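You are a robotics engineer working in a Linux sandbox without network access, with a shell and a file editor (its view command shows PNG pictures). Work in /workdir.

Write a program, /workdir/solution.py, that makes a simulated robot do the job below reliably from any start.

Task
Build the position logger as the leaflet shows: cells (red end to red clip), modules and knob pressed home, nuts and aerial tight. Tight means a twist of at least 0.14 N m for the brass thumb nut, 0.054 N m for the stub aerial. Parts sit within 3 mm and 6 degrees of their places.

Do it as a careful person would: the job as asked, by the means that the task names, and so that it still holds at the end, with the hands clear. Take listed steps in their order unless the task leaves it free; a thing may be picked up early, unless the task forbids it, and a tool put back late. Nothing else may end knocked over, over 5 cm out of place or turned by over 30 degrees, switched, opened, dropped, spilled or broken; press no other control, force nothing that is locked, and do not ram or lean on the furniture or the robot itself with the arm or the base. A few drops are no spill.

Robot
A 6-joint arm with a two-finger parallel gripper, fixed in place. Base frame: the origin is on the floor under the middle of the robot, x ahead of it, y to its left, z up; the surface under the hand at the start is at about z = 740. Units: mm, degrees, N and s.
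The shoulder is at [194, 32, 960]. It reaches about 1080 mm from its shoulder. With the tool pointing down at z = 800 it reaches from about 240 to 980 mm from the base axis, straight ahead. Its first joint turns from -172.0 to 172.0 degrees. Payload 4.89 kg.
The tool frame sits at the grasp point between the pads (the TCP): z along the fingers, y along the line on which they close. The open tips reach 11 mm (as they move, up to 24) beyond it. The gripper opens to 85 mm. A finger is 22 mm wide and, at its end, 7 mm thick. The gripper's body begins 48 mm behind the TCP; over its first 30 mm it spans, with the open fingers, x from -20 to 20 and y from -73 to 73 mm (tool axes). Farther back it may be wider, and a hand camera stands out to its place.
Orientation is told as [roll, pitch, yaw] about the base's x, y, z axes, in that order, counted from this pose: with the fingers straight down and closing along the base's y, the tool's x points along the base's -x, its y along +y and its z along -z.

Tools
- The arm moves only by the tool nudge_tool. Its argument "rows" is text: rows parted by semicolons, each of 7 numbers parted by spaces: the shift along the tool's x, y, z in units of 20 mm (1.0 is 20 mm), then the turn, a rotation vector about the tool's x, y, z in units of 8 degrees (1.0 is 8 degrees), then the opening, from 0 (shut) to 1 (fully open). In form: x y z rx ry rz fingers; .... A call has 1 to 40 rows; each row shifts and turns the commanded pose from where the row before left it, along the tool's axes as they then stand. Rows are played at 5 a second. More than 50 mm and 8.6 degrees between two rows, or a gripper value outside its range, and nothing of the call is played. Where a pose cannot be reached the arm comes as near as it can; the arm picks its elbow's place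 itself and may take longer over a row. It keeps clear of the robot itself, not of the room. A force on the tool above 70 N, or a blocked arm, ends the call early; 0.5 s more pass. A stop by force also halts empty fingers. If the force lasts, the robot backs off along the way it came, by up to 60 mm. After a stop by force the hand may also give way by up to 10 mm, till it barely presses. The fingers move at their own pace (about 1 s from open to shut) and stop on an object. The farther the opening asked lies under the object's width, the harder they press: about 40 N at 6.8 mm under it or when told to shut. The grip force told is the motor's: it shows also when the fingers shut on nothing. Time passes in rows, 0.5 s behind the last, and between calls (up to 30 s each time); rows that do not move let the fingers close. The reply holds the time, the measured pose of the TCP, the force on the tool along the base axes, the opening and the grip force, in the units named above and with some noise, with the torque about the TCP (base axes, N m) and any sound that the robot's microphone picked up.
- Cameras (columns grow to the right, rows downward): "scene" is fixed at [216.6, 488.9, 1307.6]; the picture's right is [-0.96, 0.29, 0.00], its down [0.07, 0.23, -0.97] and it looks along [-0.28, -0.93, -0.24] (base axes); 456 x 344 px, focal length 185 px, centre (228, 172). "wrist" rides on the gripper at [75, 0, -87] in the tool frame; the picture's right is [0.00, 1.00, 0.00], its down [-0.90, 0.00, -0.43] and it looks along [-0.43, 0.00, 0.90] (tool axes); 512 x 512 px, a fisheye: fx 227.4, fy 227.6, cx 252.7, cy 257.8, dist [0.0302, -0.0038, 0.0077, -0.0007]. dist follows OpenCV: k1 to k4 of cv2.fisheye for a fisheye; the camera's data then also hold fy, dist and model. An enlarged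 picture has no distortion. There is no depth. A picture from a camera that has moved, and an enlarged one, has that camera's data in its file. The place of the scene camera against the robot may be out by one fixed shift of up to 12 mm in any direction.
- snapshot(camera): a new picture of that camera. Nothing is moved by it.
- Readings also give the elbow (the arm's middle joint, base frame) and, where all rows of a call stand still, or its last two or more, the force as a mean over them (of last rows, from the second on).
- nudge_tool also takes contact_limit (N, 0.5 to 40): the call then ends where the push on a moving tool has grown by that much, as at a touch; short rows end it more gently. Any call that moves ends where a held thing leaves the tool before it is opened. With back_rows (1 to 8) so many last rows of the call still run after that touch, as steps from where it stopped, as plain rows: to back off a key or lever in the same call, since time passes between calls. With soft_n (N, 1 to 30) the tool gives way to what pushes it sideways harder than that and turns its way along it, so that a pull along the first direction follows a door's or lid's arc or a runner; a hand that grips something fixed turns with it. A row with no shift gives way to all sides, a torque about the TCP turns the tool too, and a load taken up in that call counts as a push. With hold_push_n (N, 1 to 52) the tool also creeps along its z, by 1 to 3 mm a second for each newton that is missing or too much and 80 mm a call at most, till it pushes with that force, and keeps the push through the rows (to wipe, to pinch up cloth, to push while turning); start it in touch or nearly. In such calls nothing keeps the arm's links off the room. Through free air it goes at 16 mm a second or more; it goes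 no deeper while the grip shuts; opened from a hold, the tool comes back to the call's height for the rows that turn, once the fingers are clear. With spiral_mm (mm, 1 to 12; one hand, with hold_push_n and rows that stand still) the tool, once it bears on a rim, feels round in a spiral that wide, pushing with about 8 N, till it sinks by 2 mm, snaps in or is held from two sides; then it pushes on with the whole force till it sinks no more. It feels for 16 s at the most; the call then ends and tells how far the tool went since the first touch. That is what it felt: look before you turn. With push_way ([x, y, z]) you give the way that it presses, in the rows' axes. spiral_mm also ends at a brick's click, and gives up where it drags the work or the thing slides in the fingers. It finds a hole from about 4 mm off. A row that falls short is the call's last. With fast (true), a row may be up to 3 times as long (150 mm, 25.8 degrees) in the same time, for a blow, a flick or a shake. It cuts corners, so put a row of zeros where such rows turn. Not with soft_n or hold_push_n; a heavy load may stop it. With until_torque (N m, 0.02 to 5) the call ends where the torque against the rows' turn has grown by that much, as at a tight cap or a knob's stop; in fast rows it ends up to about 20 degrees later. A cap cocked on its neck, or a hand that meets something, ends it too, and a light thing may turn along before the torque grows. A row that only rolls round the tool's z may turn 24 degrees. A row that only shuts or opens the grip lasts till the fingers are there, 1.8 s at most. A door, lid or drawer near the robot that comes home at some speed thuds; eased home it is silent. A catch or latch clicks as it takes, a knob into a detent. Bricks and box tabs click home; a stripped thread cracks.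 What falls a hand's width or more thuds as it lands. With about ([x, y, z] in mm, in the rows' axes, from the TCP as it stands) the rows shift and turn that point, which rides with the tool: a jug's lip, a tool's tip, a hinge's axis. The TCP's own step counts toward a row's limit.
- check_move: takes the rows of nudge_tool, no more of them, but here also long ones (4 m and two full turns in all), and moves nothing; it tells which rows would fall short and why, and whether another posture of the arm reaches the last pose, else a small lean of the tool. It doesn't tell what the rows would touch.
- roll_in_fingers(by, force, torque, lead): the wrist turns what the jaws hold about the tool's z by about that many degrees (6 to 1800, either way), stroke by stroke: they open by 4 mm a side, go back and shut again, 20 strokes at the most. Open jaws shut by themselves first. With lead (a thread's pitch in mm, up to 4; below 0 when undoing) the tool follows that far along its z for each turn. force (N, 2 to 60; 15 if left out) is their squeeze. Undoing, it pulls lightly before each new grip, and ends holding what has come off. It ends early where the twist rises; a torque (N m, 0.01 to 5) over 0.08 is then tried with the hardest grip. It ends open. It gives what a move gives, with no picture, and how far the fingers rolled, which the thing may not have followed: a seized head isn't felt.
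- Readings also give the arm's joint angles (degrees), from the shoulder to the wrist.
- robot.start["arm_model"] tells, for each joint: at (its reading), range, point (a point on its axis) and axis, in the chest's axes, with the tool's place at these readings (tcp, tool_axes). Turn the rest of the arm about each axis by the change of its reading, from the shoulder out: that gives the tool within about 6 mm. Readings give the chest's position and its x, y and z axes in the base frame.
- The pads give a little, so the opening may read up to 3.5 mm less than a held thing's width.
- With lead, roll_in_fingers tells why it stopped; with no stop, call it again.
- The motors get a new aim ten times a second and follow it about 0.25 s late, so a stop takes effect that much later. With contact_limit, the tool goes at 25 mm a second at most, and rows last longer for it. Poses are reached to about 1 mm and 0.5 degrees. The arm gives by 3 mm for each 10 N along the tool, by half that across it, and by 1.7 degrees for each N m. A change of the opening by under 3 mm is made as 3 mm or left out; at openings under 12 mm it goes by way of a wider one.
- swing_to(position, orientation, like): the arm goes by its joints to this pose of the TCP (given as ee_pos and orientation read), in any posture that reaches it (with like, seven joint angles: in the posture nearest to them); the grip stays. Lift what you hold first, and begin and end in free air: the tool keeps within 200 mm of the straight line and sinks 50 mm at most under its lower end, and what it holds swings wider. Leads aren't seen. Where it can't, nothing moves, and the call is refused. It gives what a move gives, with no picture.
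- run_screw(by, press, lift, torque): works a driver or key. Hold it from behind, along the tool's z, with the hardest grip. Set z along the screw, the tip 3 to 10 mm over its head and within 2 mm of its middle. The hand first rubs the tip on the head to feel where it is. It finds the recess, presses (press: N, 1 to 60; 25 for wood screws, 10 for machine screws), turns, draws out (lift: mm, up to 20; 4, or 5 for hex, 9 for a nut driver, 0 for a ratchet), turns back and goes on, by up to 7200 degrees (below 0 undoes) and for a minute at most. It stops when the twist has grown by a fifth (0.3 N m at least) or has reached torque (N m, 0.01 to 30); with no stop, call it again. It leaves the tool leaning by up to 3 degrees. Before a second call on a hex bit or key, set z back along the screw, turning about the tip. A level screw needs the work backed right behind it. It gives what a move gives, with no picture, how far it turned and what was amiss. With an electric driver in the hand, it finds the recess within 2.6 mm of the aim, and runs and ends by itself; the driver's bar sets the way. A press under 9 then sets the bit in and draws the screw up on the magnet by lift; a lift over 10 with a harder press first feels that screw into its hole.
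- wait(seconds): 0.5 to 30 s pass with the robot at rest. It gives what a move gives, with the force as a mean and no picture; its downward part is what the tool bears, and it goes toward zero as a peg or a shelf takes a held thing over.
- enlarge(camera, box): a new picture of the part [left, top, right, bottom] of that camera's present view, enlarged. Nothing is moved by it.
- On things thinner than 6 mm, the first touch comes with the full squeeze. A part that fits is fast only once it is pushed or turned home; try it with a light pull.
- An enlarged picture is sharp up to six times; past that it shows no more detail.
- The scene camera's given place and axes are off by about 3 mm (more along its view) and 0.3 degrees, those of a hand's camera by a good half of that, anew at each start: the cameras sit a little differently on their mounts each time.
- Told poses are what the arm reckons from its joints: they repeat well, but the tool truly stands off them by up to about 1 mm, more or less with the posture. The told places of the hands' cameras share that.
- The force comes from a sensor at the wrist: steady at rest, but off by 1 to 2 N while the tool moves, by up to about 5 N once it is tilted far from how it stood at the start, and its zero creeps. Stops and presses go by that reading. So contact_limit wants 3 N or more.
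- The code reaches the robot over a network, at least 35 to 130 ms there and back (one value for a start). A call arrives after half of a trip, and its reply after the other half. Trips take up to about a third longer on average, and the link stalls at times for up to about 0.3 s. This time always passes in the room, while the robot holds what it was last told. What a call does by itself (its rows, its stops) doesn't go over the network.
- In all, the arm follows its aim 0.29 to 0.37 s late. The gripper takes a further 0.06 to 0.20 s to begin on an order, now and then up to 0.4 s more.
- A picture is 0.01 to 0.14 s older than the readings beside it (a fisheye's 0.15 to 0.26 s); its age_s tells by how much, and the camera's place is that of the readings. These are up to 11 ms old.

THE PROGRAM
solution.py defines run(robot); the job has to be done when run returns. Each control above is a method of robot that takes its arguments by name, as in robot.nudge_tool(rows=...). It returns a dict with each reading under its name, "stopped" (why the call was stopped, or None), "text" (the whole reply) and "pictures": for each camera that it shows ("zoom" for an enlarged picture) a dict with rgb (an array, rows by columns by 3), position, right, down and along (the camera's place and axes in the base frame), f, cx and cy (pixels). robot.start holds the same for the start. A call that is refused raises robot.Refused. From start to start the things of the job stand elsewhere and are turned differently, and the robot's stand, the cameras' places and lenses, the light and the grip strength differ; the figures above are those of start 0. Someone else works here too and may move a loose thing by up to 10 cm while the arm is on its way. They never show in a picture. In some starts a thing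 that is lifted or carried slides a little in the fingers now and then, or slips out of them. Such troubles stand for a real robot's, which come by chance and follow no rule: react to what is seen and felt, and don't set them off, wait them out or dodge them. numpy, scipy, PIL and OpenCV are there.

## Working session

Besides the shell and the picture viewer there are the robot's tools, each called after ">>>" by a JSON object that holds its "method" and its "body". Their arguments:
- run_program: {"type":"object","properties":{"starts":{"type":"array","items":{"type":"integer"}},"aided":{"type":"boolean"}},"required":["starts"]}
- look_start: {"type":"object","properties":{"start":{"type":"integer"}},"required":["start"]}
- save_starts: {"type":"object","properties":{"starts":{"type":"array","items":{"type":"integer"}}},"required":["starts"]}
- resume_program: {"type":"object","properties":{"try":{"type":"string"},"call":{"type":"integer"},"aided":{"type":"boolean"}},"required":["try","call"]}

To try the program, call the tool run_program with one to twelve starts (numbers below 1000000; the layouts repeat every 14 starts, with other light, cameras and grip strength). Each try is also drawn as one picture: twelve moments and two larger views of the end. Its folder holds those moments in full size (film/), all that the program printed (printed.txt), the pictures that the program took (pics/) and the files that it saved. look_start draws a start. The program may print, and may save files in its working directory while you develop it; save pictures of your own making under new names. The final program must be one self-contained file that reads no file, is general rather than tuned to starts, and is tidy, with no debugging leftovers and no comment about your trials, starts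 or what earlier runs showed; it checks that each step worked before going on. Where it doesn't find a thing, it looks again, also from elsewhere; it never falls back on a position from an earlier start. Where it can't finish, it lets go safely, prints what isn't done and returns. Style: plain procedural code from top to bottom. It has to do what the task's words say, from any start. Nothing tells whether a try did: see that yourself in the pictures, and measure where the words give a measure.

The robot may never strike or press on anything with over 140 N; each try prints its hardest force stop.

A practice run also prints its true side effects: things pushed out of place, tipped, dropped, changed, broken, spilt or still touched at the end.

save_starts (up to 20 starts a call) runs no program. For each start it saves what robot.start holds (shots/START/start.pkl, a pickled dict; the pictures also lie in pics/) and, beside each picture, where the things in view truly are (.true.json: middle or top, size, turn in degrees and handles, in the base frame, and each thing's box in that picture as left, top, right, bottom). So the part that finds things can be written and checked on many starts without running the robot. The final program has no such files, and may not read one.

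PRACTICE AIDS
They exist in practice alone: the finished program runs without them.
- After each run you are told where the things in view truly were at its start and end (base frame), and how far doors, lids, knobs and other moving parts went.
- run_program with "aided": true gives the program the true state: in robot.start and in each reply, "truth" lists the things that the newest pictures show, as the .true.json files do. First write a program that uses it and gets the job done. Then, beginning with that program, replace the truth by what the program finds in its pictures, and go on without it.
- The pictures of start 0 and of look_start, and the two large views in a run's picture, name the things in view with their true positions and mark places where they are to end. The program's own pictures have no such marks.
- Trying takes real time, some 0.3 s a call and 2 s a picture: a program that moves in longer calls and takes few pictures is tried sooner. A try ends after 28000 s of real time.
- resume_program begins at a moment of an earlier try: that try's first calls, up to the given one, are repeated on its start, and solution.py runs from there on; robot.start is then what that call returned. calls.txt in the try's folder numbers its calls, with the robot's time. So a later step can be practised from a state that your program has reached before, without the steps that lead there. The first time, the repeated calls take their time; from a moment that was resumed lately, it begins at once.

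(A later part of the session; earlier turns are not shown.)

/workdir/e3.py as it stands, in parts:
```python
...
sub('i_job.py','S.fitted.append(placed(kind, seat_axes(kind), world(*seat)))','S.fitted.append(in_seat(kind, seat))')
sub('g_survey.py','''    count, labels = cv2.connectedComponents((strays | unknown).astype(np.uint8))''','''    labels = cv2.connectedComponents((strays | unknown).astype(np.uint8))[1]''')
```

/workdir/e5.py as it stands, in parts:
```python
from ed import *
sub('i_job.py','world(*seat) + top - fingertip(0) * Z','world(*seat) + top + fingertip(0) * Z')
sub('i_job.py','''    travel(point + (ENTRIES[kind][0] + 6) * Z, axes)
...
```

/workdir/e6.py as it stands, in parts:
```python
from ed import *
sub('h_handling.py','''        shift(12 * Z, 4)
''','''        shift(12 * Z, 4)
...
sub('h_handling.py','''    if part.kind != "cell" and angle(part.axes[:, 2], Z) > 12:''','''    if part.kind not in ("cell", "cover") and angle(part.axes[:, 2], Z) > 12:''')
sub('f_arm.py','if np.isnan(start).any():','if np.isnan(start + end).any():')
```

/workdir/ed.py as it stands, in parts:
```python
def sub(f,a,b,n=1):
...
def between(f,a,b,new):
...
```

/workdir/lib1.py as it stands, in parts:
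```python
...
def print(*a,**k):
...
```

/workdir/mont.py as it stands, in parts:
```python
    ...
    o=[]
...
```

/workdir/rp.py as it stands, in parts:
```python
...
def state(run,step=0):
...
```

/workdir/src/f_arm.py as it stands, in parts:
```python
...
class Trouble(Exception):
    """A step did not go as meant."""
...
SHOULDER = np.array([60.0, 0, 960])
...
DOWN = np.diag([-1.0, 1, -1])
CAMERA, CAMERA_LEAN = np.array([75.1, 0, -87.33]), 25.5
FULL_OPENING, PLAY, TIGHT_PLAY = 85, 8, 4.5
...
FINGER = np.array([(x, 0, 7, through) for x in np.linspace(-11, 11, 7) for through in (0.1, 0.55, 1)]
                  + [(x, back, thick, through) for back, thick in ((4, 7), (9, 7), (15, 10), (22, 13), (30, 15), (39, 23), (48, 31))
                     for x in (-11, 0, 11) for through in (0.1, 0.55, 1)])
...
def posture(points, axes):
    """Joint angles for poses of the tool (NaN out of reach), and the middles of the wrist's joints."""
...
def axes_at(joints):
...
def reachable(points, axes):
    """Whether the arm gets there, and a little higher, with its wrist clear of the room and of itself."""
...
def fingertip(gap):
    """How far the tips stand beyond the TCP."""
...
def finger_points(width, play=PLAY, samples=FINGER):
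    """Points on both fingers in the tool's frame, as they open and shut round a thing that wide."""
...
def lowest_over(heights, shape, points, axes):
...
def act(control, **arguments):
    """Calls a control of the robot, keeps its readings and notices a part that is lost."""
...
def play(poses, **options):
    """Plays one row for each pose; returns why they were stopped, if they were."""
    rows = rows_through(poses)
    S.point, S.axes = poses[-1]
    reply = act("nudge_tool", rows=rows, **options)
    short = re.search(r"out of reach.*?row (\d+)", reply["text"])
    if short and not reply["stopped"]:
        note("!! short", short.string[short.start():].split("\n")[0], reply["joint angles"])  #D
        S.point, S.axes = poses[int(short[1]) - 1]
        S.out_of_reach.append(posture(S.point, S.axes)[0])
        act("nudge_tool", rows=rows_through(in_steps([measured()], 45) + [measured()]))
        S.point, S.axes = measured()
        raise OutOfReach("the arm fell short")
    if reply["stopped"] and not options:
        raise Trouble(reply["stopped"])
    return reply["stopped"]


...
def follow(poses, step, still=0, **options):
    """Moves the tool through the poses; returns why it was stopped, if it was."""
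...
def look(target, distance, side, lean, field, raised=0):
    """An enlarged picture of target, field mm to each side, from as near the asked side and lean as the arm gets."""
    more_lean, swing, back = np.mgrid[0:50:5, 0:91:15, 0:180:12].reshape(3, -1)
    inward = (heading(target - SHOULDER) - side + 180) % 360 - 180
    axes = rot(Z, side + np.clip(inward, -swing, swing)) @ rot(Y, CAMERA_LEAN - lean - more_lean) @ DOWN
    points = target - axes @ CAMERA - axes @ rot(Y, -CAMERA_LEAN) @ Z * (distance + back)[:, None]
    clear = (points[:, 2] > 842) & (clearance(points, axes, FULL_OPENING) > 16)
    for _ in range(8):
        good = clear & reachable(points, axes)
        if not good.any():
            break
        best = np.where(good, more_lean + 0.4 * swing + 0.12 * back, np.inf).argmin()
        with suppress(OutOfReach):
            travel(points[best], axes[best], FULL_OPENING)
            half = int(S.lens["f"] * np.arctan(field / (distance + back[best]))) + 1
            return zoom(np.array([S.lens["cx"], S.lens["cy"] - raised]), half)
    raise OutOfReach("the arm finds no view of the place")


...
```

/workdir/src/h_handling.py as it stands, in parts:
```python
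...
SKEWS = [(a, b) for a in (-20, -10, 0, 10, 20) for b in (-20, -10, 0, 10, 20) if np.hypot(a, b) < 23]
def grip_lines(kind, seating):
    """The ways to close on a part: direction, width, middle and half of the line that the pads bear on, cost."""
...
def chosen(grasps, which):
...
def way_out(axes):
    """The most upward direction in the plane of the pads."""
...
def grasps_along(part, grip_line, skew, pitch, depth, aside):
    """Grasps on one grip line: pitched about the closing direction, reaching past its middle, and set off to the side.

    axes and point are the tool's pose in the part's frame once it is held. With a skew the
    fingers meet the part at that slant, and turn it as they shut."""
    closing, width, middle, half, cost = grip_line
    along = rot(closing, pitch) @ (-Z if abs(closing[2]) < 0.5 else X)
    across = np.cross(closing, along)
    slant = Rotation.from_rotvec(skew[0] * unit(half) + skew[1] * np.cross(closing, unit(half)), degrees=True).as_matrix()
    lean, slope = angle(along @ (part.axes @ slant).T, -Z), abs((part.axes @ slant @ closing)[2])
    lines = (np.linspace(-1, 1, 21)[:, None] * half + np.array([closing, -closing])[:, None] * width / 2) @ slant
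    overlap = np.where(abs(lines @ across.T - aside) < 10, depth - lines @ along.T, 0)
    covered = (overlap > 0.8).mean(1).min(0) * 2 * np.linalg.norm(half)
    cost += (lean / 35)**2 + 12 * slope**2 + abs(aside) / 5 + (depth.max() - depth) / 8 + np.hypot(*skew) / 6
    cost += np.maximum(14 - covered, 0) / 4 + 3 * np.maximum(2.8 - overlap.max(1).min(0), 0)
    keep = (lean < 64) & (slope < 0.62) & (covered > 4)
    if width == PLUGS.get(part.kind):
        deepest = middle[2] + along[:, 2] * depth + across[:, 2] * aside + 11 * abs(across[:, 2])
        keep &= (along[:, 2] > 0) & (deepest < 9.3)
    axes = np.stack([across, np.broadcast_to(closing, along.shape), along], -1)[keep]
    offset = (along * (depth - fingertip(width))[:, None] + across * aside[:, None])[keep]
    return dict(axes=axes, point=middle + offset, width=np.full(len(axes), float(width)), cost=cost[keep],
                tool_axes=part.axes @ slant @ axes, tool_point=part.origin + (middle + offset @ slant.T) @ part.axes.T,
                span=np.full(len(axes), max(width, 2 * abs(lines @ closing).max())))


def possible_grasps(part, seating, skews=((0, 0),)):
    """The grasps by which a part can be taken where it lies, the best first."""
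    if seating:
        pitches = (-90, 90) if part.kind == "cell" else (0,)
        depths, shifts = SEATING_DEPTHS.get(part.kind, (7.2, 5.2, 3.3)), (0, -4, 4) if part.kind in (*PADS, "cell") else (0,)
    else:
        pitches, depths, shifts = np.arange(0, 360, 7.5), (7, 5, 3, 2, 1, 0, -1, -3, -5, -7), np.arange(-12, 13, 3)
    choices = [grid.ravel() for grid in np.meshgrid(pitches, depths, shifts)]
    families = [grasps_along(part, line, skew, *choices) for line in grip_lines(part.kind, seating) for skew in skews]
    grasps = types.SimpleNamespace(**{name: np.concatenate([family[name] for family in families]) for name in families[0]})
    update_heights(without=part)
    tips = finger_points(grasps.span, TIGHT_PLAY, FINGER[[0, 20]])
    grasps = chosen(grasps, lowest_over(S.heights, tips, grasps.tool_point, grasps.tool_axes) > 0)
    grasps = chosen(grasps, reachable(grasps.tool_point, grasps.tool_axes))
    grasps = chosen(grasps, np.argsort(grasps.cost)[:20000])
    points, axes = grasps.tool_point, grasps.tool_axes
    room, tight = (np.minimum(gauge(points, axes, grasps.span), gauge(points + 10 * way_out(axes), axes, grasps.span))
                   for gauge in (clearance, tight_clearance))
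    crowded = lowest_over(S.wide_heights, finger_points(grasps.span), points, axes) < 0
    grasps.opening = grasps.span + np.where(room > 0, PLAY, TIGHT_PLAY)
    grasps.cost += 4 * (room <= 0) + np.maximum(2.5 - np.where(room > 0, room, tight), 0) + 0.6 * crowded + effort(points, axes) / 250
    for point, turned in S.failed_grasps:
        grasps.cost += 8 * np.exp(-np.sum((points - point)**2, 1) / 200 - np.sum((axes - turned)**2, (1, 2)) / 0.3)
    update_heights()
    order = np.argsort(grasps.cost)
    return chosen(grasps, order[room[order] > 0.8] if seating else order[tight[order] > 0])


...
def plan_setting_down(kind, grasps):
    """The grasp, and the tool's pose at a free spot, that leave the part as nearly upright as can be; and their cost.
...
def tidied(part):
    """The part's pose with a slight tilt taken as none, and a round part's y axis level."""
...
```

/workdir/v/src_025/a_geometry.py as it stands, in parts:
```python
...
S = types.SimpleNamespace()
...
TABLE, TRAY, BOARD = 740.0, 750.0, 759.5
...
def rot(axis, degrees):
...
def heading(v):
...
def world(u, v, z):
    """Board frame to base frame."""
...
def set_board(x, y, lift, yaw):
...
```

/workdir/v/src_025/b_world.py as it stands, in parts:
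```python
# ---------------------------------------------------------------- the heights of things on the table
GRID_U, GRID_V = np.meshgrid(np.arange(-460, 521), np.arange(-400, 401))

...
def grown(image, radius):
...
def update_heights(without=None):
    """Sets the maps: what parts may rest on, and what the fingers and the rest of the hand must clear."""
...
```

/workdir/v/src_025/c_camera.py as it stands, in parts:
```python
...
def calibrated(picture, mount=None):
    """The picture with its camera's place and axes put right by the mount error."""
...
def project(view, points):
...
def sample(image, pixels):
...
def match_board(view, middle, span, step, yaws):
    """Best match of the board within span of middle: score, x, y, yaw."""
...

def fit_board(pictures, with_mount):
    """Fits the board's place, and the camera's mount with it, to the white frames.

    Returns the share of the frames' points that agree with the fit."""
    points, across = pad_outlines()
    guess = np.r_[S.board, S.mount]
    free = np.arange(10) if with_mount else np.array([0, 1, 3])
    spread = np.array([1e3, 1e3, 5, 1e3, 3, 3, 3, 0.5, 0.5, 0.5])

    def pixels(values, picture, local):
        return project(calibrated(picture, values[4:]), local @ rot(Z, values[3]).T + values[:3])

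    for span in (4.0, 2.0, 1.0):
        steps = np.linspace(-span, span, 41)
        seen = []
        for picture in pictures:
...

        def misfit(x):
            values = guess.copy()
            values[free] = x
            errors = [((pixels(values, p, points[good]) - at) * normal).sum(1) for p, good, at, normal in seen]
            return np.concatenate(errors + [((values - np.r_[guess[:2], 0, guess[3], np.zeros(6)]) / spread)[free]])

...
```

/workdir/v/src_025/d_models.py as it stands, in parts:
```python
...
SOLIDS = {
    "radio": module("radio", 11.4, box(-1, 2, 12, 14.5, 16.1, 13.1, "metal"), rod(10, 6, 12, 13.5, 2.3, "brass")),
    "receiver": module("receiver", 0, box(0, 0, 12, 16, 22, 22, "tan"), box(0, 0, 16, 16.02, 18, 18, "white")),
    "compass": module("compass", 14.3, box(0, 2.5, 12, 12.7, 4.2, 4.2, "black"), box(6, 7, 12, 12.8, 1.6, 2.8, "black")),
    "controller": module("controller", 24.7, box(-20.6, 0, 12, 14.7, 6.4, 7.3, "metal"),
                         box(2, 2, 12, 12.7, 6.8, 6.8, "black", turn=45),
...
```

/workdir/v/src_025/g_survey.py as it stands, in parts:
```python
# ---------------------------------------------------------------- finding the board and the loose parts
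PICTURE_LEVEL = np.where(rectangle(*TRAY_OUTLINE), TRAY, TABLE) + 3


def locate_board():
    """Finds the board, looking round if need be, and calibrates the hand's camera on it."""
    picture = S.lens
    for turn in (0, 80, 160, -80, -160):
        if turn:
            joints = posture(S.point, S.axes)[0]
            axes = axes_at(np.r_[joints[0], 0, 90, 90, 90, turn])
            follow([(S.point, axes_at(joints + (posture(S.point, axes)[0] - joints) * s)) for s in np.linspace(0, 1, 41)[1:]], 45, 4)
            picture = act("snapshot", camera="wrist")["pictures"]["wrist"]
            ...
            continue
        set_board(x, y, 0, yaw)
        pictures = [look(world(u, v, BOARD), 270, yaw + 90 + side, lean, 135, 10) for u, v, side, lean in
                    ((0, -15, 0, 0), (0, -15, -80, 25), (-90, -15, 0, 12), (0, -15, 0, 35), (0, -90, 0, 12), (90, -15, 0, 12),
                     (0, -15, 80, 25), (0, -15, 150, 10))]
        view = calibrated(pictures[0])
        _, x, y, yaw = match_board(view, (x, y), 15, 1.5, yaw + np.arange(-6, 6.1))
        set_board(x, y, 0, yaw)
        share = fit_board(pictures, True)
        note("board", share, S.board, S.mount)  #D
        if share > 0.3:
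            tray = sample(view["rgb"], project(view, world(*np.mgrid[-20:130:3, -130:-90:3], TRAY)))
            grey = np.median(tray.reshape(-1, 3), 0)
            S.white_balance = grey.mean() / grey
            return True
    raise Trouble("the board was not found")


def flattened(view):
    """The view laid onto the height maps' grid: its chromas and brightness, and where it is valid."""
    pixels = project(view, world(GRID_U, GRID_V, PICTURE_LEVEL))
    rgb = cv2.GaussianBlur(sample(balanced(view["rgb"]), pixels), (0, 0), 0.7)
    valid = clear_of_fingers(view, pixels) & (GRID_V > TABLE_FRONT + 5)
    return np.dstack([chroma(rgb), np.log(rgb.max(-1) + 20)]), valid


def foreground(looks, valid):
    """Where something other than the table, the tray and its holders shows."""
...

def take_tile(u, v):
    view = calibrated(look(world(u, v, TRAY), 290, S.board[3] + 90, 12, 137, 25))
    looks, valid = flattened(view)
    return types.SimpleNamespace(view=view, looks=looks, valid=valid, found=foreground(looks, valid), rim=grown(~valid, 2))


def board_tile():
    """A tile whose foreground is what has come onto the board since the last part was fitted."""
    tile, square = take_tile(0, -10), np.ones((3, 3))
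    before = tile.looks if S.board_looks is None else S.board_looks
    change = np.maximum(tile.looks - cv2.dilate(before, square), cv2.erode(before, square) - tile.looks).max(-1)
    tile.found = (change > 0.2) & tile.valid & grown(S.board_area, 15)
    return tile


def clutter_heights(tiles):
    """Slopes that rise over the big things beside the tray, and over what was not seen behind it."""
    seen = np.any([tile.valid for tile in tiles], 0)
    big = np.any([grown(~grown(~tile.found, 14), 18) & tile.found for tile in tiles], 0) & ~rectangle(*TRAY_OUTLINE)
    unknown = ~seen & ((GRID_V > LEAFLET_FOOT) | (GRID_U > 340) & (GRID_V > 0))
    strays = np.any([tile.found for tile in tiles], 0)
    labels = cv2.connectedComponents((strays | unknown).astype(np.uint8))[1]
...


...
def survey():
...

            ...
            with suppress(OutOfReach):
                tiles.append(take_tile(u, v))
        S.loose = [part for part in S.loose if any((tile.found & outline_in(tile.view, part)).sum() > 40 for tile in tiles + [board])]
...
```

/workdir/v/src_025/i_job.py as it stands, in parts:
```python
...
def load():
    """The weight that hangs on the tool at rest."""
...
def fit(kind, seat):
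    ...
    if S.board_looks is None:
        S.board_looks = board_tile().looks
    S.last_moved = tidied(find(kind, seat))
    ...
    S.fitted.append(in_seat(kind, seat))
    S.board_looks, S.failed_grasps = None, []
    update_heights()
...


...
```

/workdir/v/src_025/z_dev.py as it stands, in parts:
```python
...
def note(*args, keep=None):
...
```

```bash
cd /workdir; cut -c1-260 runs/025_start109/out.txt | head -30; for s in 100 110; do echo == $s; tail -5 runs/025_start$s/out.txt | cut -c1-200; tail -5 runs/025_start$s/printed.txt; tail -3 runs/025_start$s/calls.txt; done; free -m; nproc; cat /sys/fs/cgroup/memory.max /sys/fs/cgroup/memory.events 2>/dev/null; df -h /workdir | tail -1
```

```text
0 0s board 0.27 952.00 322.00 30 
3 10s board 0.11 832.00 229.00 108 
6 20s board 0.31 994.00 -8.00 270 
8 20s !! nudge_tool stopped in row 9: the force on the tool passed its limit at 90 N (the readings are from after the stop); the commanded pose is now the measured one [] [-155.93 -137.34 1005.7 ] [-0.7, 4.2, 0.9] 83.50 
8 23s TROUBLE stopped in row 9: the force on the tool passed its limit at 90 N (the readings are from after the stop); the commanded pose is now the measured one 
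10 24s !! off [ 0.  -1.9  5.4] [2.1, 46.0, 0.0, 44.3, 91.5, 93.0, 36.8] 
10 26s board 0.27 952.00 322.00 30 
12 26s !! off [ 0.35  3.43 -5.79] [10.3, 51.2, 0.0, 34.6, 85.2, 89.7, -9.9] 
13 30s board 0.10 832.00 229.00 108 
16 41s board 0.31 994.00 -8.00 270 
18 41s !! nudge_tool stopped in row 9: the force on the tool passed its limit at 96 N (the readings are from after the stop); the commanded pose is now the measured one [] [-153.71 -140.02 1007.4 ] [-1.5, 5.4, 2.5] 84.00 
18 44s TROUBLE stopped in row 9: the force on the tool passed its limit at 96 N (the readings are from after the stop); the commanded pose is now the measured one 
20 45s !! off [ 1.  -4.1  4.6] [2.3, 45.5, 0.0, 45.0, 91.5, 93.8, 36.3] 
20 48s board 0.27 952.00 322.00 30 
22 48s !! off [-0.05  3.03 -4.29] [10.4, 51.4, 0.0, 34.4, 85.1, 90.0, -9.4] 
23 52s board 0.11 832.00 229.00 108 
26 62s board 0.30 994.00 -8.00 270 
28 62s !! nudge_tool stopped in row 9: the force on the tool passed its limit at 113 N (the readings are from after the stop); the commanded pose is now the measured one [] [-154.62 -138.13 1006.7 ] [0.6, 6.1, -0.2] 84.40 
28 65s TROUBLE stopped in row 9: the force on the tool passed its limit at 113 N (the readings are from after the stop); the commanded pose is now the measured one 
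30 66s !! off [ 1.3 -3.3  4.8] [2.2, 45.8, 0.0, 44.5, 91.4, 93.4, 36.5] 
30 67s board 0.27 952.00 322.00 30 
32 67s !! off [ 0.75  3.53 -3.19] [10.4, 51.0, 0.0, 35.3, 85.8, 90.0, -9.6] 
33 72s board 0.10 832.00 229.00 108 
36 82s board 0.31 994.00 -8.00 270 
38 82s !! nudge_tool stopped in row 9: the force on the tool passed its limit at 117 N (the readings are from after the stop); the commanded pose is now the measured one [] [-149.77 -132.59 1016.2 ] [2.3, 0.4, -5.6] 82.80 
38 94s TROUBLE stopped in row 9: the force on the tool passed its limit at 117 N (the readings are from after the stop); the commanded pose is now the measured one 
39 94s !! nudge_tool stopped in row 1: the arm was blocked; the commanded pose is now the measured one [] [-151.94 -135.71 1010.5 ] [-0.8, 2.1, 0.7] 84.90 
39 94s TROUBLE stopped in row 1: the arm was blocked; the commanded pose is now the measured one 
41 96s board 0.27 952.00 322.00 30 
44 100s board 0.11 832.00 229.00 108 
== 100
0 0s board 0.73 502.00 -410.00 270 
3 6s board 0.79 499.00 -410.00 270 
27 39s board 0.81 [ 499.82 -409.8    -0.24  269.98] [ 0.95 -0.86  0.83  0.    0.13 -0.05] 
27 39s STEP 0 cell real 33 
84 104.5 s enlarge
85 104.6 s check_move
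86 108.3 s nudge_tool
== 110
0 0s board 0.75 328.00 730.00 315 
3 8s board 0.78 325.00 733.00 312 
27 32s board 0.82 [325.64 735.35  -0.04 314.84] [ 1.01 -1.56 -4.09  0.27  0.24 -0.19] 
27 32s STEP 0 cell real 30 
73 77.0 s check_move
74 79.1 s nudge_tool
75 79.2 s enlarge
               total        used        free      shared  buff/cache   available
Mem:            3984         306        3754          13          94        3677
Swap:              0           0           0
2
/dev/vda        252G  4.7G   77G   6% /
```

View /workdir/runs/025_start109/film.png

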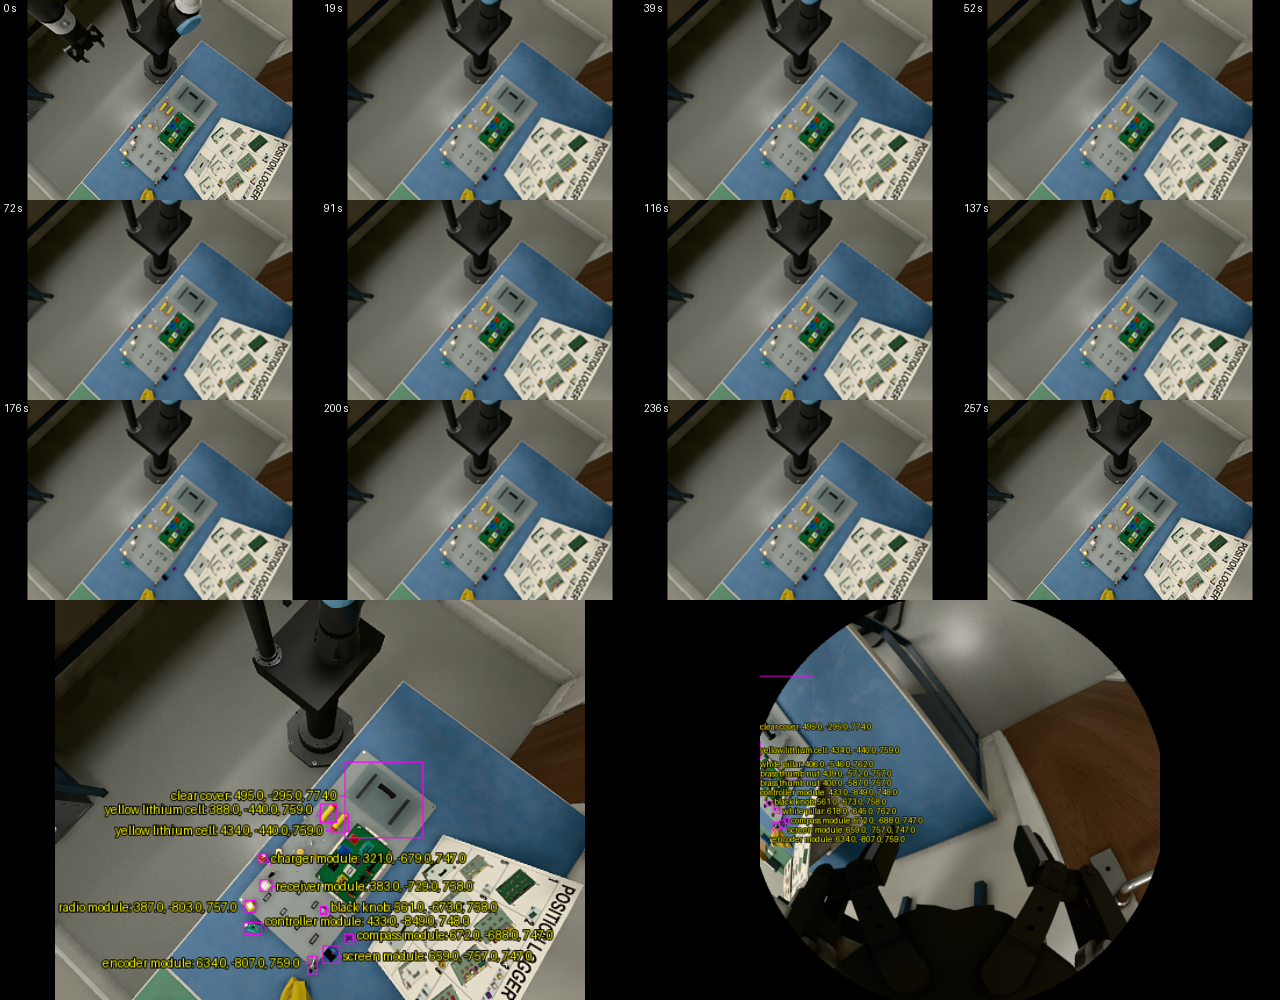

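>>> {"method": "look_start", "body": {"start": 109}}

```text
time: 0.0
ee_pos: [14.7, -471.5, 1006.3]
orientation: [0.0, 0.0, 0.0]
ft_force: [0.0, 0.2, 0.0]
ft_torque: [-0.04, 0.0, 0.0]
finger_gap: 85.1
gripper_force: 0.1
joint angles: [-111.9, -1.8, 0.0, 112.2, 110.4, 90.0, -111.9]
elbow: [72.0, 9.9, 1385.1]
chest position: [0.0, 0.1, 960.1]
chest axes: [[1.0, 0.0, 0.0], [0.0, 1.0, 0.0], [0.0, 0.0, 1.0]]
pictures: runs/026_start109/pics/000_scene.png, runs/026_start109/pics/000_wrist.png
```

```bash
cd /workdir && python mont.py /tmp/m.png 3 1 runs/025_start109/pics/000_scene.png runs/025_start109/pics/000_wrist.png runs/025_start109/pics/008_wrist.png; cat runs/025_start109/pics/000_scene.json; python - <<'EOF'
import pickle,glob,numpy as np
np.set_printoptions(precision=2,suppress=True)
for i in range(14):
    s=pickle.load(open(f'shots/{i}/start.pkl','rb')); c=s['pictures']['scene']
    print(i,s['ee_pos'],s['orientation'],np.array(c['position']),np.array(c['along']),round(c['f']),c['rgb'].shape,'dist' in c)
EOF
```

```text
{"position": [399.1, -498.8, 1449.1], "right": [0.7689, 0.6394, 0.0], "down": [0.6344, -0.7628, -0.1253], "along": [-0.0801, 0.0963, -0.9921], "f": 187.0, "cx": 228.0, "cy": 172.0, "age_s": 0.047}0 [321.8, -523.0, 1002.6] [0.0, 0.0, 0.1] [ 216.6  488.9 1307.6] [-0.28 -0.93 -0.24] 185 (344, 456, 3) False
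1 [583.6, -65.9, 1009.6] [-0.1, 0.0, 0.0] [  58.7 -649.9 1457.6] [ 0.73  0.01 -0.69] 184 (344, 456, 3) False
2 [414.4, -342.1, 1020.2] [0.0, 0.0, 0.0] [ 399.1  491.2 1457.5] [-0.08 -0.74 -0.67] 223 (344, 456, 3) False
3 [316.1, -491.9, 1063.7] [0.0, 0.0, 0.1] [ 402.8 -498.9 1445.9] [ 0.24  0.09 -0.97] 188 (344, 456, 3) False
4 [320.0, -550.4, 1005.1] [0.1, 0.1, 0.0] [ 401.7 -647.1 1294.4] [ 0.14  0.25 -0.96] 212 (344, 456, 3) False
5 [174.5, -460.8, 1085.7] [-0.2, -0.3, -0.1] [ 398.6 -645.4 1450. ] [-0.12  0.38 -0.92] 207 (344, 456, 3) False
6 [325.9, -355.5, 1005.4] [0.0, -0.2, -0.1] [ 223.2  489.2 1301.4] [ 0.27 -0.9  -0.35] 177 (344, 456, 3) False
7 [-30.0, -559.4, 1055.7] [0.0, 0.0, 0.0] [ 221.7  638.6 1466.6] [ 0.14 -0.95 -0.27] 222 (344, 456, 3) False
8 [526.4, -270.5, 1081.7] [0.0, 0.0, 0.0] [ 221.7 -643.9 1459.9] [ 0.15  0.5  -0.85] 196 (344, 456, 3) False
9 [451.0, -96.1, 1006.9] [0.0, -0.1, 0.0] [  57.1 -648.2 1456.3] [ 0.59  0.15 -0.79] 227 (344, 456, 3) False
10 [505.6, -87.4, 1035.5] [0.0, 0.0, 0.0] [  55.7 -643.3 1297.4] [ 0.48  0.56 -0.68] 173 (344, 456, 3) False
11 [613.0, -170.4, 1056.1] [0.0, 0.0, 0.1] [ 227.5 -646.5 1292.3] [ 0.62  0.3  -0.72] 176 (344, 456, 3) False
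12 [349.3, 402.6, 1001.9] [0.0, 0.0, 0.1] [  55.   647.7 1295.2] [ 0.42 -0.2  -0.89] 164 (344, 456, 3) False
13 [310.1, -448.8, 1027.5] [0.0, -0.1, 0.1] [ 401.3 -497.8 1294.2] [ 0.11  0.19 -0.98] 201 (344, 456, 3) False
```

View /tmp/m.png

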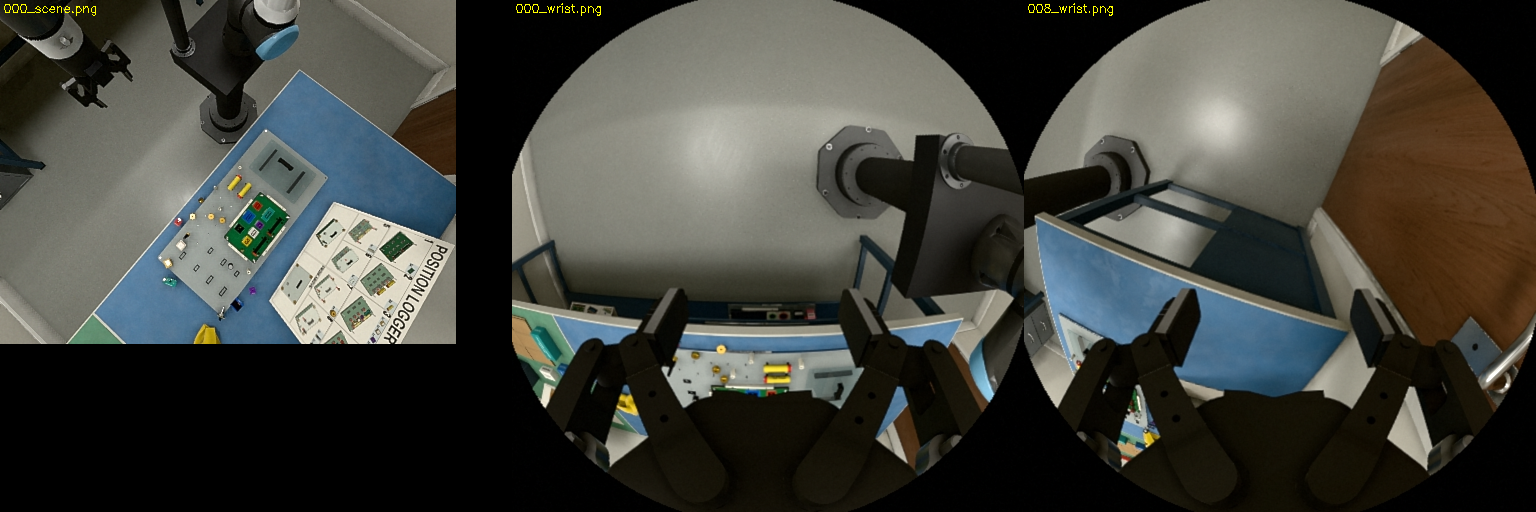

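>>> {"method": "save_starts", "body": {"starts": [5000,5001,5002,5003,5004,5005,5006,5007,5008,5009,5010,5011,5012,5013,5014,5015,5016,5017,5018,5019]}}

```text
shots/5000: start.pkl, pics/000_scene.true.json, pics/000_wrist.true.json
shots/5001: start.pkl, pics/000_scene.true.json, pics/000_wrist.true.json
shots/5002: start.pkl, pics/000_scene.true.json, pics/000_wrist.true.json
shots/5003: start.pkl, pics/000_scene.true.json, pics/000_wrist.true.json
shots/5004: start.pkl, pics/000_scene.true.json, pics/000_wrist.true.json
shots/5005: start.pkl, pics/000_scene.true.json, pics/000_wrist.true.json
shots/5006: start.pkl, pics/000_scene.true.json, pics/000_wrist.true.json
shots/5007: start.pkl, pics/000_scene.true.json, pics/000_wrist.true.json
shots/5008: start.pkl, pics/000_scene.true.json, pics/000_wrist.true.json
shots/5009: start.pkl, pics/000_scene.true.json, pics/000_wrist.true.json
shots/5010: start.pkl, pics/000_scene.true.json, pics/000_wrist.true.json
shots/5011: start.pkl, pics/000_scene.true.json, pics/000_wrist.true.json
shots/5012: start.pkl, pics/000_scene.true.json, pics/000_wrist.true.json
shots/5013: start.pkl, pics/000_scene.true.json, pics/000_wrist.true.json
shots/5014: start.pkl, pics/000_scene.true.json, pics/000_wrist.true.json
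shots/5015: start.pkl, pics/000_scene.true.json, pics/000_wrist.true.json
shots/5016: start.pkl, pics/000_scene.true.json, pics/000_wrist.true.json
shots/5017: start.pkl, pics/000_scene.true.json, pics/000_wrist.true.json
shots/5018: start.pkl, pics/000_scene.true.json, pics/000_wrist.true.json
shots/5019: start.pkl, pics/000_scene.true.json, pics/000_wrist.true.json
```

>>> {"method": "save_starts", "body": {"starts": [5020,5021,5022,5023,5024,5025,5026,5027,5028,5029,5030,5031,5032,5033,5034,5035,5036,5037,5038,5039]}}

```text
shots/5020: start.pkl, pics/000_scene.true.json, pics/000_wrist.true.json
shots/5021: start.pkl, pics/000_scene.true.json, pics/000_wrist.true.json
shots/5022: start.pkl, pics/000_scene.true.json, pics/000_wrist.true.json
shots/5023: start.pkl, pics/000_scene.true.json, pics/000_wrist.true.json
shots/5024: start.pkl, pics/000_scene.true.json, pics/000_wrist.true.json
shots/5025: start.pkl, pics/000_scene.true.json, pics/000_wrist.true.json
shots/5026: start.pkl, pics/000_scene.true.json, pics/000_wrist.true.json
shots/5027: start.pkl, pics/000_scene.true.json, pics/000_wrist.true.json
shots/5028: start.pkl, pics/000_scene.true.json, pics/000_wrist.true.json
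shots/5029: start.pkl, pics/000_scene.true.json, pics/000_wrist.true.json
shots/5030: start.pkl, pics/000_scene.true.json, pics/000_wrist.true.json
shots/5031: start.pkl, pics/000_scene.true.json, pics/000_wrist.true.json
shots/5032: start.pkl, pics/000_scene.true.json, pics/000_wrist.true.json
shots/5033: start.pkl, pics/000_scene.true.json, pics/000_wrist.true.json
shots/5034: start.pkl, pics/000_scene.true.json, pics/000_wrist.true.json
shots/5035: start.pkl, pics/000_scene.true.json, pics/000_wrist.true.json
shots/5036: start.pkl, pics/000_scene.true.json, pics/000_wrist.true.json
shots/5037: start.pkl, pics/000_scene.true.json, pics/000_wrist.true.json
shots/5038: start.pkl, pics/000_scene.true.json, pics/000_wrist.true.json
shots/5039: start.pkl, pics/000_scene.true.json, pics/000_wrist.true.json
```

>>> {"method": "save_starts", "body": {"starts": [5040,5041,5042,5043,5044,5045,5046,5047,5048,5049,5050,5051,5052,5053,5054,5055,5056,5057,5058,109]}}

```text
shots/5040: start.pkl, pics/000_scene.true.json, pics/000_wrist.true.json
shots/5041: start.pkl, pics/000_scene.true.json, pics/000_wrist.true.json
shots/5042: start.pkl, pics/000_scene.true.json, pics/000_wrist.true.json
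shots/5043: start.pkl, pics/000_scene.true.json, pics/000_wrist.true.json
shots/5044: start.pkl, pics/000_scene.true.json, pics/000_wrist.true.json
shots/5045: start.pkl, pics/000_scene.true.json, pics/000_wrist.true.json
shots/5046: start.pkl, pics/000_scene.true.json, pics/000_wrist.true.json
shots/5047: start.pkl, pics/000_scene.true.json, pics/000_wrist.true.json
shots/5048: start.pkl, pics/000_scene.true.json, pics/000_wrist.true.json
shots/5049: start.pkl, pics/000_scene.true.json, pics/000_wrist.true.json
shots/5050: start.pkl, pics/000_scene.true.json, pics/000_wrist.true.json
shots/5051: start.pkl, pics/000_scene.true.json, pics/000_wrist.true.json
shots/5052: start.pkl, pics/000_scene.true.json, pics/000_wrist.true.json
shots/5053: start.pkl, pics/000_scene.true.json, pics/000_wrist.true.json
shots/5054: start.pkl, pics/000_scene.true.json, pics/000_wrist.true.json
shots/5055: start.pkl, pics/000_scene.true.json, pics/000_wrist.true.json
shots/5056: start.pkl, pics/000_scene.true.json, pics/000_wrist.true.json
shots/5057: start.pkl, pics/000_scene.true.json, pics/000_wrist.true.json
shots/5058: start.pkl, pics/000_scene.true.json, pics/000_wrist.true.json
shots/109: start.pkl, pics/000_scene.true.json, pics/000_wrist.true.json
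```

```bash
cd /workdir && grep -n "STEP 9" -A40 runs/025_start101/out.txt | cut -c1-230; grep -n "pillar" runs/025_start101/out.txt | head -8 | cut -c1-200
```

```text
176:971 1561s STEP 9 pillar real 2263 
177-975 1564s !! check 0 17 would fall short: row 15, 16, 17 (row 15: the arm would meet the robot's body; short by 6.0 mm and 2.0 degrees; no clear posture reaches the last pose [-130.  -11.  152.   94.   71. -162.] 
178-976 1564s !! check 90 17 would fall short: row 16, 17 (row 16: the arm would meet the robot's body; short by 34.0 mm and 6.0 degrees; no clear posture reaches the last pose fr [-130.  -11.  152.   94.   71. -162.] 
179-977 1564s !! check 180 18 would fall short: row 17, 18 (row 17: the arm would meet the robot's body; short by 33.0 mm and 4.0 degrees; no clear posture reaches the last pose fr [-130.  -11.  152.   94.   71. -162.] 
180-977 1564s TROUBLE the arm finds no view of the place 
181-1027 1621s survey 0 [] 
182-1027 1621s TROUBLE the arm finds no view of the place 
183-1077 1680s survey 0 [] 
184-1077 1680s TROUBLE the arm finds no view of the place 
185-1127 1736s survey 0 [] 
186-1127 1736s TROUBLE the arm finds no view of the place 
187-1177 1794s survey 0 [] 
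188-1177 1794s TROUBLE the arm finds no view of the place 
189-1227 1849s survey 0 [] 
190-1227 1849s TROUBLE the arm finds no view of the place 
191-1277 1904s survey 0 [] 
192-1277 1904s TROUBLE the arm finds no view of the place 
193-1327 1962s survey 0 [] 
194-1327 1962s TROUBLE the arm finds no view of the place 
195-1377 2018s survey 0 [] 
196-1377 2018s TROUBLE the arm finds no view of the place 
197-1427 2074s survey 0 [] 
198-1427 2074s TROUBLE the arm finds no view of the place 
199-1477 2129s survey 0 [] 
200-1477 2129s TROUBLE the arm finds no view of the place 
201-1527 2184s survey 0 [] 
202-1527 2184s TROUBLE the arm finds no view of the place 
203-1532 2194s END 9 
20:211 404s identify [203.08  43.42 757.97] pillar [202.7  42.  761.6] tilt 180 s326 e0.56 c1.46 lead 326 [o014]
22:229 430s identify [ -68.04 -212.99  747.93] pillar [ -67.5 -213.1  751.5] tilt 180 s280 e0.58 c1.01 lead 280 [o016]
31:262 471s identify [-200.96 -192.48  757.48] pillar [-194.6 -195.9  761.6] tilt 0 s220 e0.50 c0.86 lead 220 [o019]
33:280 494s identify [ 30.98 177.68 747.3 ] pillar [ 23.7 178.  749.4] tilt 79 s-124 e0.23 c-0.61 lead -124 [o021]
34:280 494s survey 22 ['pillar'] 
35:376 601s identify [-157.   -213.27  747.82] pillar [-153.6 -211.   751.7] tilt 180 s246 e0.55 c0.80 lead 246 [o022]
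176:971 1561s STEP 9 pillar real 2263 
```

```bash
cd /workdir && cat > t31.py <<'EOF'
from rp import *
import resource
truth={}
for f in glob.glob('runs/0[12][58]_start*/out.txt'):
    n=int(re.search(r'start(\d+)',f)[1])%14
    for l in open(f):
        m=re.search(r'board [\d.]+ \[(.*?)\]',l)
        if m: truth[n]=np.array(m[1].split(),float)
print({k:v.round().tolist() for k,v in sorted(truth.items())})
pickle.dump(truth,open('v/boards.pkl','wb'))
S.mount=np.zeros(6); S.camera_shift=np.zeros(3)
res=[]
for d in sorted(glob.glob('shots/*'),key=lambda d:int(d[6:])):
    n=int(d[6:]); s=pickle.load(open(d+'/start.pkl','rb')); row=[]
    for cam in ('wrist','scene'):
        sc,x,y,yaw=match_board(calibrated(s['pictures'][cam]),SHOULDER,1100,6,range(0,360,15))
        row.append((sc,np.hypot(x-truth[n%14][0],y-truth[n%14][1])))
    res.append((n,row,s['ee_pos']))
for n,row,p in res:
    if row[0][0]<0.6 or row[0][1]>40 : print(n,p,' '.join(f'{a:.2f} ({b:.0f})' for a,b in row))
a=np.array([r[1] for r in res])
for c in (0,1):
    ok=a[:,c,1]<50; print('true',ok.sum(),np.sort(a[ok,c,0])[:12],'false',np.sort(a[~ok,c,0])[::-1])
p=np.array([r[2] for r in res]); print(p.min(0),p.max(0))
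print(resource.getrusage(0).ru_maxrss/1e3)
EOF
time python t31.py
```

```text
{0: [550.0, -510.0, -0.0, 270.0], 1: [500.0, -460.0, 0.0, 270.0], 2: [500.0, -410.0, -0.0, 270.0], 3: [550.0, -310.0, 0.0, 270.0], 4: [549.0, -460.0, -0.0, 270.0], 5: [651.0, -360.0, 0.0, 270.0], 6: [550.0, -410.0, -0.0, 270.0], 7: [550.0, -510.0, 0.0, 270.0], 8: [550.0, -410.0, 0.0, 270.0], 9: [650.0, -410.0, 0.0, 270.0], 10: [650.0, -410.0, -1.0, 270.0], 11: [550.0, -509.0, -0.0, 270.0], 12: [324.0, 736.0, -0.0, 315.0], 13: [550.0, -360.0, -0.0, 270.0]}
3 [316.1, -491.9, 1063.7] 0.55 (4) 0.75 (8)
4 [320.0, -550.4, 1005.1] 0.58 (4) 0.76 (14)
7 [-30.0, -559.4, 1055.7] 0.33 (12) 0.54 (32)
109 [14.7, -471.5, 1006.3] 0.27 (923) 0.74 (9)
5005 [-29.7, -601.7, 1094.7] 0.49 (19) 0.73 (8)
5016 [4.6, -490.9, 1032.6] 0.40 (661) 0.66 (8)
5017 [106.4, -581.3, 1041.6] 0.50 (3) 0.62 (11)
5019 [3.5, -548.8, 1011.1] 0.28 (697) 0.67 (12)
5024 [404.2, 219.4, 1002.3] 0.55 (6) 0.75 (7)
5025 [227.6, -505.0, 995.4] 0.54 (2) 0.66 (26)
5029 [287.8, -550.0, 1041.4] 0.50 (4) 0.75 (13)
5055 [161.2, -602.1, 1081.4] 0.59 (5) 0.78 (10)
5057 [232.5, -561.5, 1086.7] 0.45 (698) 0.53 (10)
true 70 [0.33 0.49 0.5  0.5  0.54 0.55 0.55 0.58 0.59 0.61 0.61 0.62] false [0.45 0.4  0.28 0.27]
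true 73 [0.44 0.48 0.48 0.48 0.5  0.5  0.53 0.53 0.54 0.55 0.55 0.55] false [0.53]
[ -30.  -602.1  995.4] [ 638.2  572.9 1097.2]
149.424
real	0m47.878s
user	0m46.639s
sys	0m0.948s
```

```bash
cd /workdir && cat > e7.py <<'EOF'
from ed import *
between('g_survey.py','def locate_board():','def flattened(','''def sight_board():
    """The board's rough place, from one clear picture or two that agree. Till then the hand only turns on the spot."""
    sightings = []
    for roll in (None, 80, 160, -80, -160):
        if roll:
            joints = posture(S.point, S.axes)[0]
            rolled = posture(S.point, axes_at(np.r_[joints[0], 0, 90, 90, 90, roll]))[0]
            follow([(S.point, axes_at(between)) for between in np.linspace(joints, rolled, 41)[1:]], 45, 4)
        for camera in ("wrist",) if roll else ("wrist", "scene"):
            picture = act("snapshot", camera=camera)["pictures"][camera]
            score, x, y, _ = match_board(calibrated(picture), SHOULDER, 1100, 6, range(0, 360, 15))
            note("sighting", camera, score, x, y)  #D
            if score > 0.62 or any(score + other > 0.9 and np.hypot(x - ox, y - oy) < 50 for other, ox, oy in sightings):
                return x, y
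            sightings.append((score, x, y))
    raise Trouble("the board is not in sight")


def locate_board():
    """Finds the board, and calibrates the hand's camera on it."""
    x, y = sight_board()
    set_board(x, y, 0, heading(np.array([x, y]) - SHOULDER[:2]) - 90)
    view = calibrated(look(world(0, -30, TRAY), 380, S.board[3] + 90, 15, 330))
    score, x, y, yaw = match_board(view, (x, y), 120, 3, range(0, 360, 6))
    note("board", score, x, y, yaw)  #D
    if score < 0.5:
        raise Trouble("the board is not where it seemed to be")
    set_board(x, y, 0, yaw)
    pictures = [look(world(u, v, BOARD), 270, yaw + 90 + side, lean, 135, 10) for u, v, side, lean in BOARD_VIEWS]
    view = calibrated(pictures[0])
    _, x, y, yaw = match_board(view, (x, y), 15, 1.5, yaw + np.arange(-6, 6.1))
    set_board(x, y, 0, yaw)
    share = fit_board(pictures, True)
    note("board", share, S.board, S.mount)  #D
    if share < 0.3:
        raise Trouble("the board's printed frames do not show clearly")
    tray = sample(view["rgb"], project(view, world(*np.mgrid[-20:130:3, -130:-90:3], TRAY)))
    grey = np.median(tray.reshape(-1, 3), 0)
    S.white_balance = grey.mean() / grey
    return True


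''')
sub('g_survey.py','''TABLE) + 3
''','''TABLE) + 3
# Aim u, v, side and lean of the views that calibrate the camera.
BOARD_VIEWS = ((0, -15, 0, 0), (0, -15, -80, 25), (-90, -15, 0, 12), (0, -15, 0, 35),
               (0, -90, 0, 12), (90, -15, 0, 12), (0, -15, 80, 25), (0, -15, 150, 10))
''')
sub('g_survey.py','fit_board(pictures, True)','fit_board(pictures)')
sub('c_camera.py','def fit_board(pictures, with_mount):','def fit_board(pictures):')
sub('c_camera.py','''    free = np.arange(10) if with_mount else np.array([0, 1, 3])
''','')
between('c_camera.py','        def misfit(x):','    share =','''        def misfit(values):
            errors = [((pixels(values, p, points[good]) - at) * normal).sum(1) for p, good, at, normal in seen]
            return np.concatenate(errors + [(values - np.r_[guess[:2], 0, guess[3], np.zeros(6)]) / spread])

        result = least_squares(misfit, guess, loss="cauchy", f_scale=span / 2)
        guess = result.x
''')
between('f_arm.py','    more_lean, swing, back =','    points = target -','''    more_lean, swing, back = np.mgrid[-35:50:5, -90:91:15, 0:180:12].reshape(3, -1)
    axes = rot(Z, side + swing) @ rot(Y, CAMERA_LEAN - lean - more_lean) @ DOWN
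''')
sub('f_arm.py','np.where(good, more_lean + 0.4 * swing + 0.12 * back, np.inf)','np.where(good, np.maximum(more_lean, -1.5 * more_lean) + 0.4 * abs(swing) + 0.12 * back, np.inf)')
sub('f_arm.py','''    if reply["stopped"] and not options:
''','''    if reply["stopped"] and not options:
        S.out_of_reach.append(posture(*poses[-1])[0])
''')
sub('i_job.py','S.board_looks, S.failed_grasps = None, []','S.board_looks, S.failed_grasps, S.out_of_reach = None, [], []')
EOF
python e7.py && cat > t32.py <<'EOF'
from rp import *
import resource,tracemalloc
def rss(t): print(t,resource.getrusage(0).ru_maxrss//1000,'MB', f'{time.process_time():.1f}s')
for k in SOLIDS: S.models[k]
rss('models')
state('025_start101',9); S.failed_grasps=[]; S.held=None
rss('state')
part=[p for p in S.loose if p.kind=='nut'][0]
g=possible_grasps(tidied(part),False); rss('plain')
g=possible_grasps(part,False,SKEWS); rss('skews')
plan_setting_down('nut',chosen(g,slice(3000))); rss('down')
EOF
python t32.py
```

```text
models 230 MB 3.2s
state 241 MB 3.2s
plain 269 MB 3.4s
skews 470 MB 4.9s
down 470 MB 5.0s
```

```bash
cd /workdir && cat > e8.py <<'EOF'
from ed import *
between('h_handling.py','    axes = np.stack([across, np.broadcast_to','def possible_grasps(','''    axes = np.stack([across, np.broadcast_to(closing, along.shape), along], -1)[keep]
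    offset = (along * (depth - fingertip(width))[:, None] + across * aside[:, None])[keep]
    span = max(width, 2 * abs(lines @ closing).max())
    grasps = types.SimpleNamespace(axes=axes, point=middle + offset, cost=cost[keep], tool_axes=part.axes @ slant @ axes,
                                   tool_point=part.origin + (middle + offset @ slant.T) @ part.axes.T,
                                   width=np.full(len(axes), float(width)), span=np.full(len(axes), float(span)))
    tips = finger_points(span, TIGHT_PLAY, FINGER[[0, 20]])
    grasps = chosen(grasps, lowest_over(S.heights, tips, grasps.tool_point, grasps.tool_axes) > 0)
    return chosen(grasps, reachable(grasps.tool_point, grasps.tool_axes))


def room_round(grasps):
    """The clearance of the grasps with the usual and with the least opening, and whether anything stands close by."""
    points, axes, span = grasps.tool_point, grasps.tool_axes, grasps.span
    rooms = [np.minimum(gauge(points, axes, span), gauge(points + 10 * way_out(axes), axes, span)) for gauge in (clearance, tight_clearance)]
    return *rooms, lowest_over(S.wide_heights, finger_points(span), points, axes) < 0


''')
between('h_handling.py','    families = [grasps_along','    grasps.opening =','''    update_heights(without=part)
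    families = [vars(grasps_along(part, line, skew, *choices)) for line in grip_lines(part.kind, seating) for skew in skews]
    grasps = types.SimpleNamespace(**{name: np.concatenate([family[name] for family in families]) for name in families[0]})
    grasps = chosen(grasps, np.argsort(grasps.cost)[:20000])
    points, axes = grasps.tool_point, grasps.tool_axes
    room, tight, crowded = np.hstack([room_round(chosen(grasps, batch)) for batch in np.array_split(np.arange(len(points)), 20)])
''')
between('g_survey.py','def take_tile(','def clutter_heights(','''def take_tile(u, v):
    """A view of the table round a place, laid onto the grid, and its looks."""
    view = calibrated(look(world(u, v, TRAY), 290, S.board[3] + 90, 12, 137, 25))
    looks, valid = flattened(view)
    return types.SimpleNamespace(view=view, valid=valid, found=foreground(looks, valid), rim=grown(~valid, 2)), looks


def board_tile():
    """A tile whose foreground is what has come onto the board since the last part was fitted."""
    (tile, looks), square = take_tile(0, -10), np.ones((3, 3))
    before = S.board_looks = looks if S.board_looks is None else S.board_looks
    change = np.maximum(looks - cv2.dilate(before, square), cv2.erode(before, square) - looks).max(-1)
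    tile.found = (change > 0.2) & tile.valid & grown(S.board_area, 15)
    return tile


''')
sub('g_survey.py','tiles.append(take_tile(u, v))','tiles.append(take_tile(u, v)[0])')
sub('i_job.py','S.board_looks = board_tile().looks','board_tile()')
sub('b_world.py','np.meshgrid(np.arange(-460, 521), np.arange(-400, 401))','np.meshgrid(np.arange(-460, 521, dtype=np.int16), np.arange(-400, 401, dtype=np.int16))')
EOF
python e8.py && python t32.py && python - <<'EOF'
from rp import *
for k in SOLIDS:
    m=S.models[k]; print(k,m.faces_seen.nbytes//1e6,m.edges_seen.nbytes//1e6,m.faces_seen.dtype,m.edges_seen.dtype,end='; ')
EOF
grep -n "GRID_[UV]" src/*.py | cut -c1-190
```

```text
models 222 MB 3.2s
state 233 MB 3.3s
plain 239 MB 3.5s
skews 239 MB 5.0s
down 312 MB 5.2s
radio 2.0 1.0 float32 float64; receiver 3.0 2.0 float32 float64; compass 1.0 1.0 float32 float64; controller 3.0 2.0 float32 float64; encoder 2.0 3.0 float32 float64; screen 4.0 2.0 float32 float64; charger 1.0 1.0 float32 float64; cell 3.0 5.0 float32 float64; pillar 0.0 1.0 float32 float64; nut 1.0 1.0 float32 float64; knob 1.0 1.0 float32 float64; aerial 2.0 4.0 float32 float64; handle 3.0 1.0 float32 float64; cover 8.0 6.0 float32 float64; src/b_world.py:4:GRID_U, GRID_V = np.meshgrid(np.arange(-460, 521, dtype=np.int16), np.arange(-400, 401, dtype=np.int16))
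src/b_world.py:8:    return (abs(GRID_U - u) <= width / 2) & (abs(GRID_V - v) <= depth / 2)
src/b_world.py:17:    heights = np.full(GRID_U.shape, TABLE, np.float32)
src/g_survey.py:54:    pixels = project(view, world(GRID_U, GRID_V, PICTURE_LEVEL))
src/g_survey.py:56:    valid = clear_of_fingers(view, pixels) & (GRID_V > TABLE_FRONT + 5)
src/g_survey.py:81:    return grown(cv2.fillConvexPoly(np.zeros(GRID_U.shape, np.uint8), hull, 1), 5) > 0
src/g_survey.py:122:    unknown = ~seen & ((GRID_V > LEAFLET_FOOT) | (GRID_U > 340) & (GRID_V > 0))
src/g_survey.py:127:    return np.where(area, np.minimum(TABLE + 15 + 1.2 * depth, np.where(GRID_U > 340, 800, 1020)), 0).astype(np.float32)
src/h_handling.py:118:    reach = np.linalg.norm(world(GRID_U, GRID_V, 0)[..., :2] - SHOULDER[:2], axis=-1)
src/h_handling.py:123:        spots.append(world(GRID_U[cell], GRID_V[cell], TRAY))
src/h_handling.py:124:        merit[np.hypot(GRID_U - GRID_U[cell], GRID_V - GRID_V[cell]) < 45] = -np.inf
src/i_job.py:235:    S.clutter = np.clip(TABLE + 1.1 * (GRID_V - LEAFLET_FOOT), 812, 1020).astype(np.float32)
```

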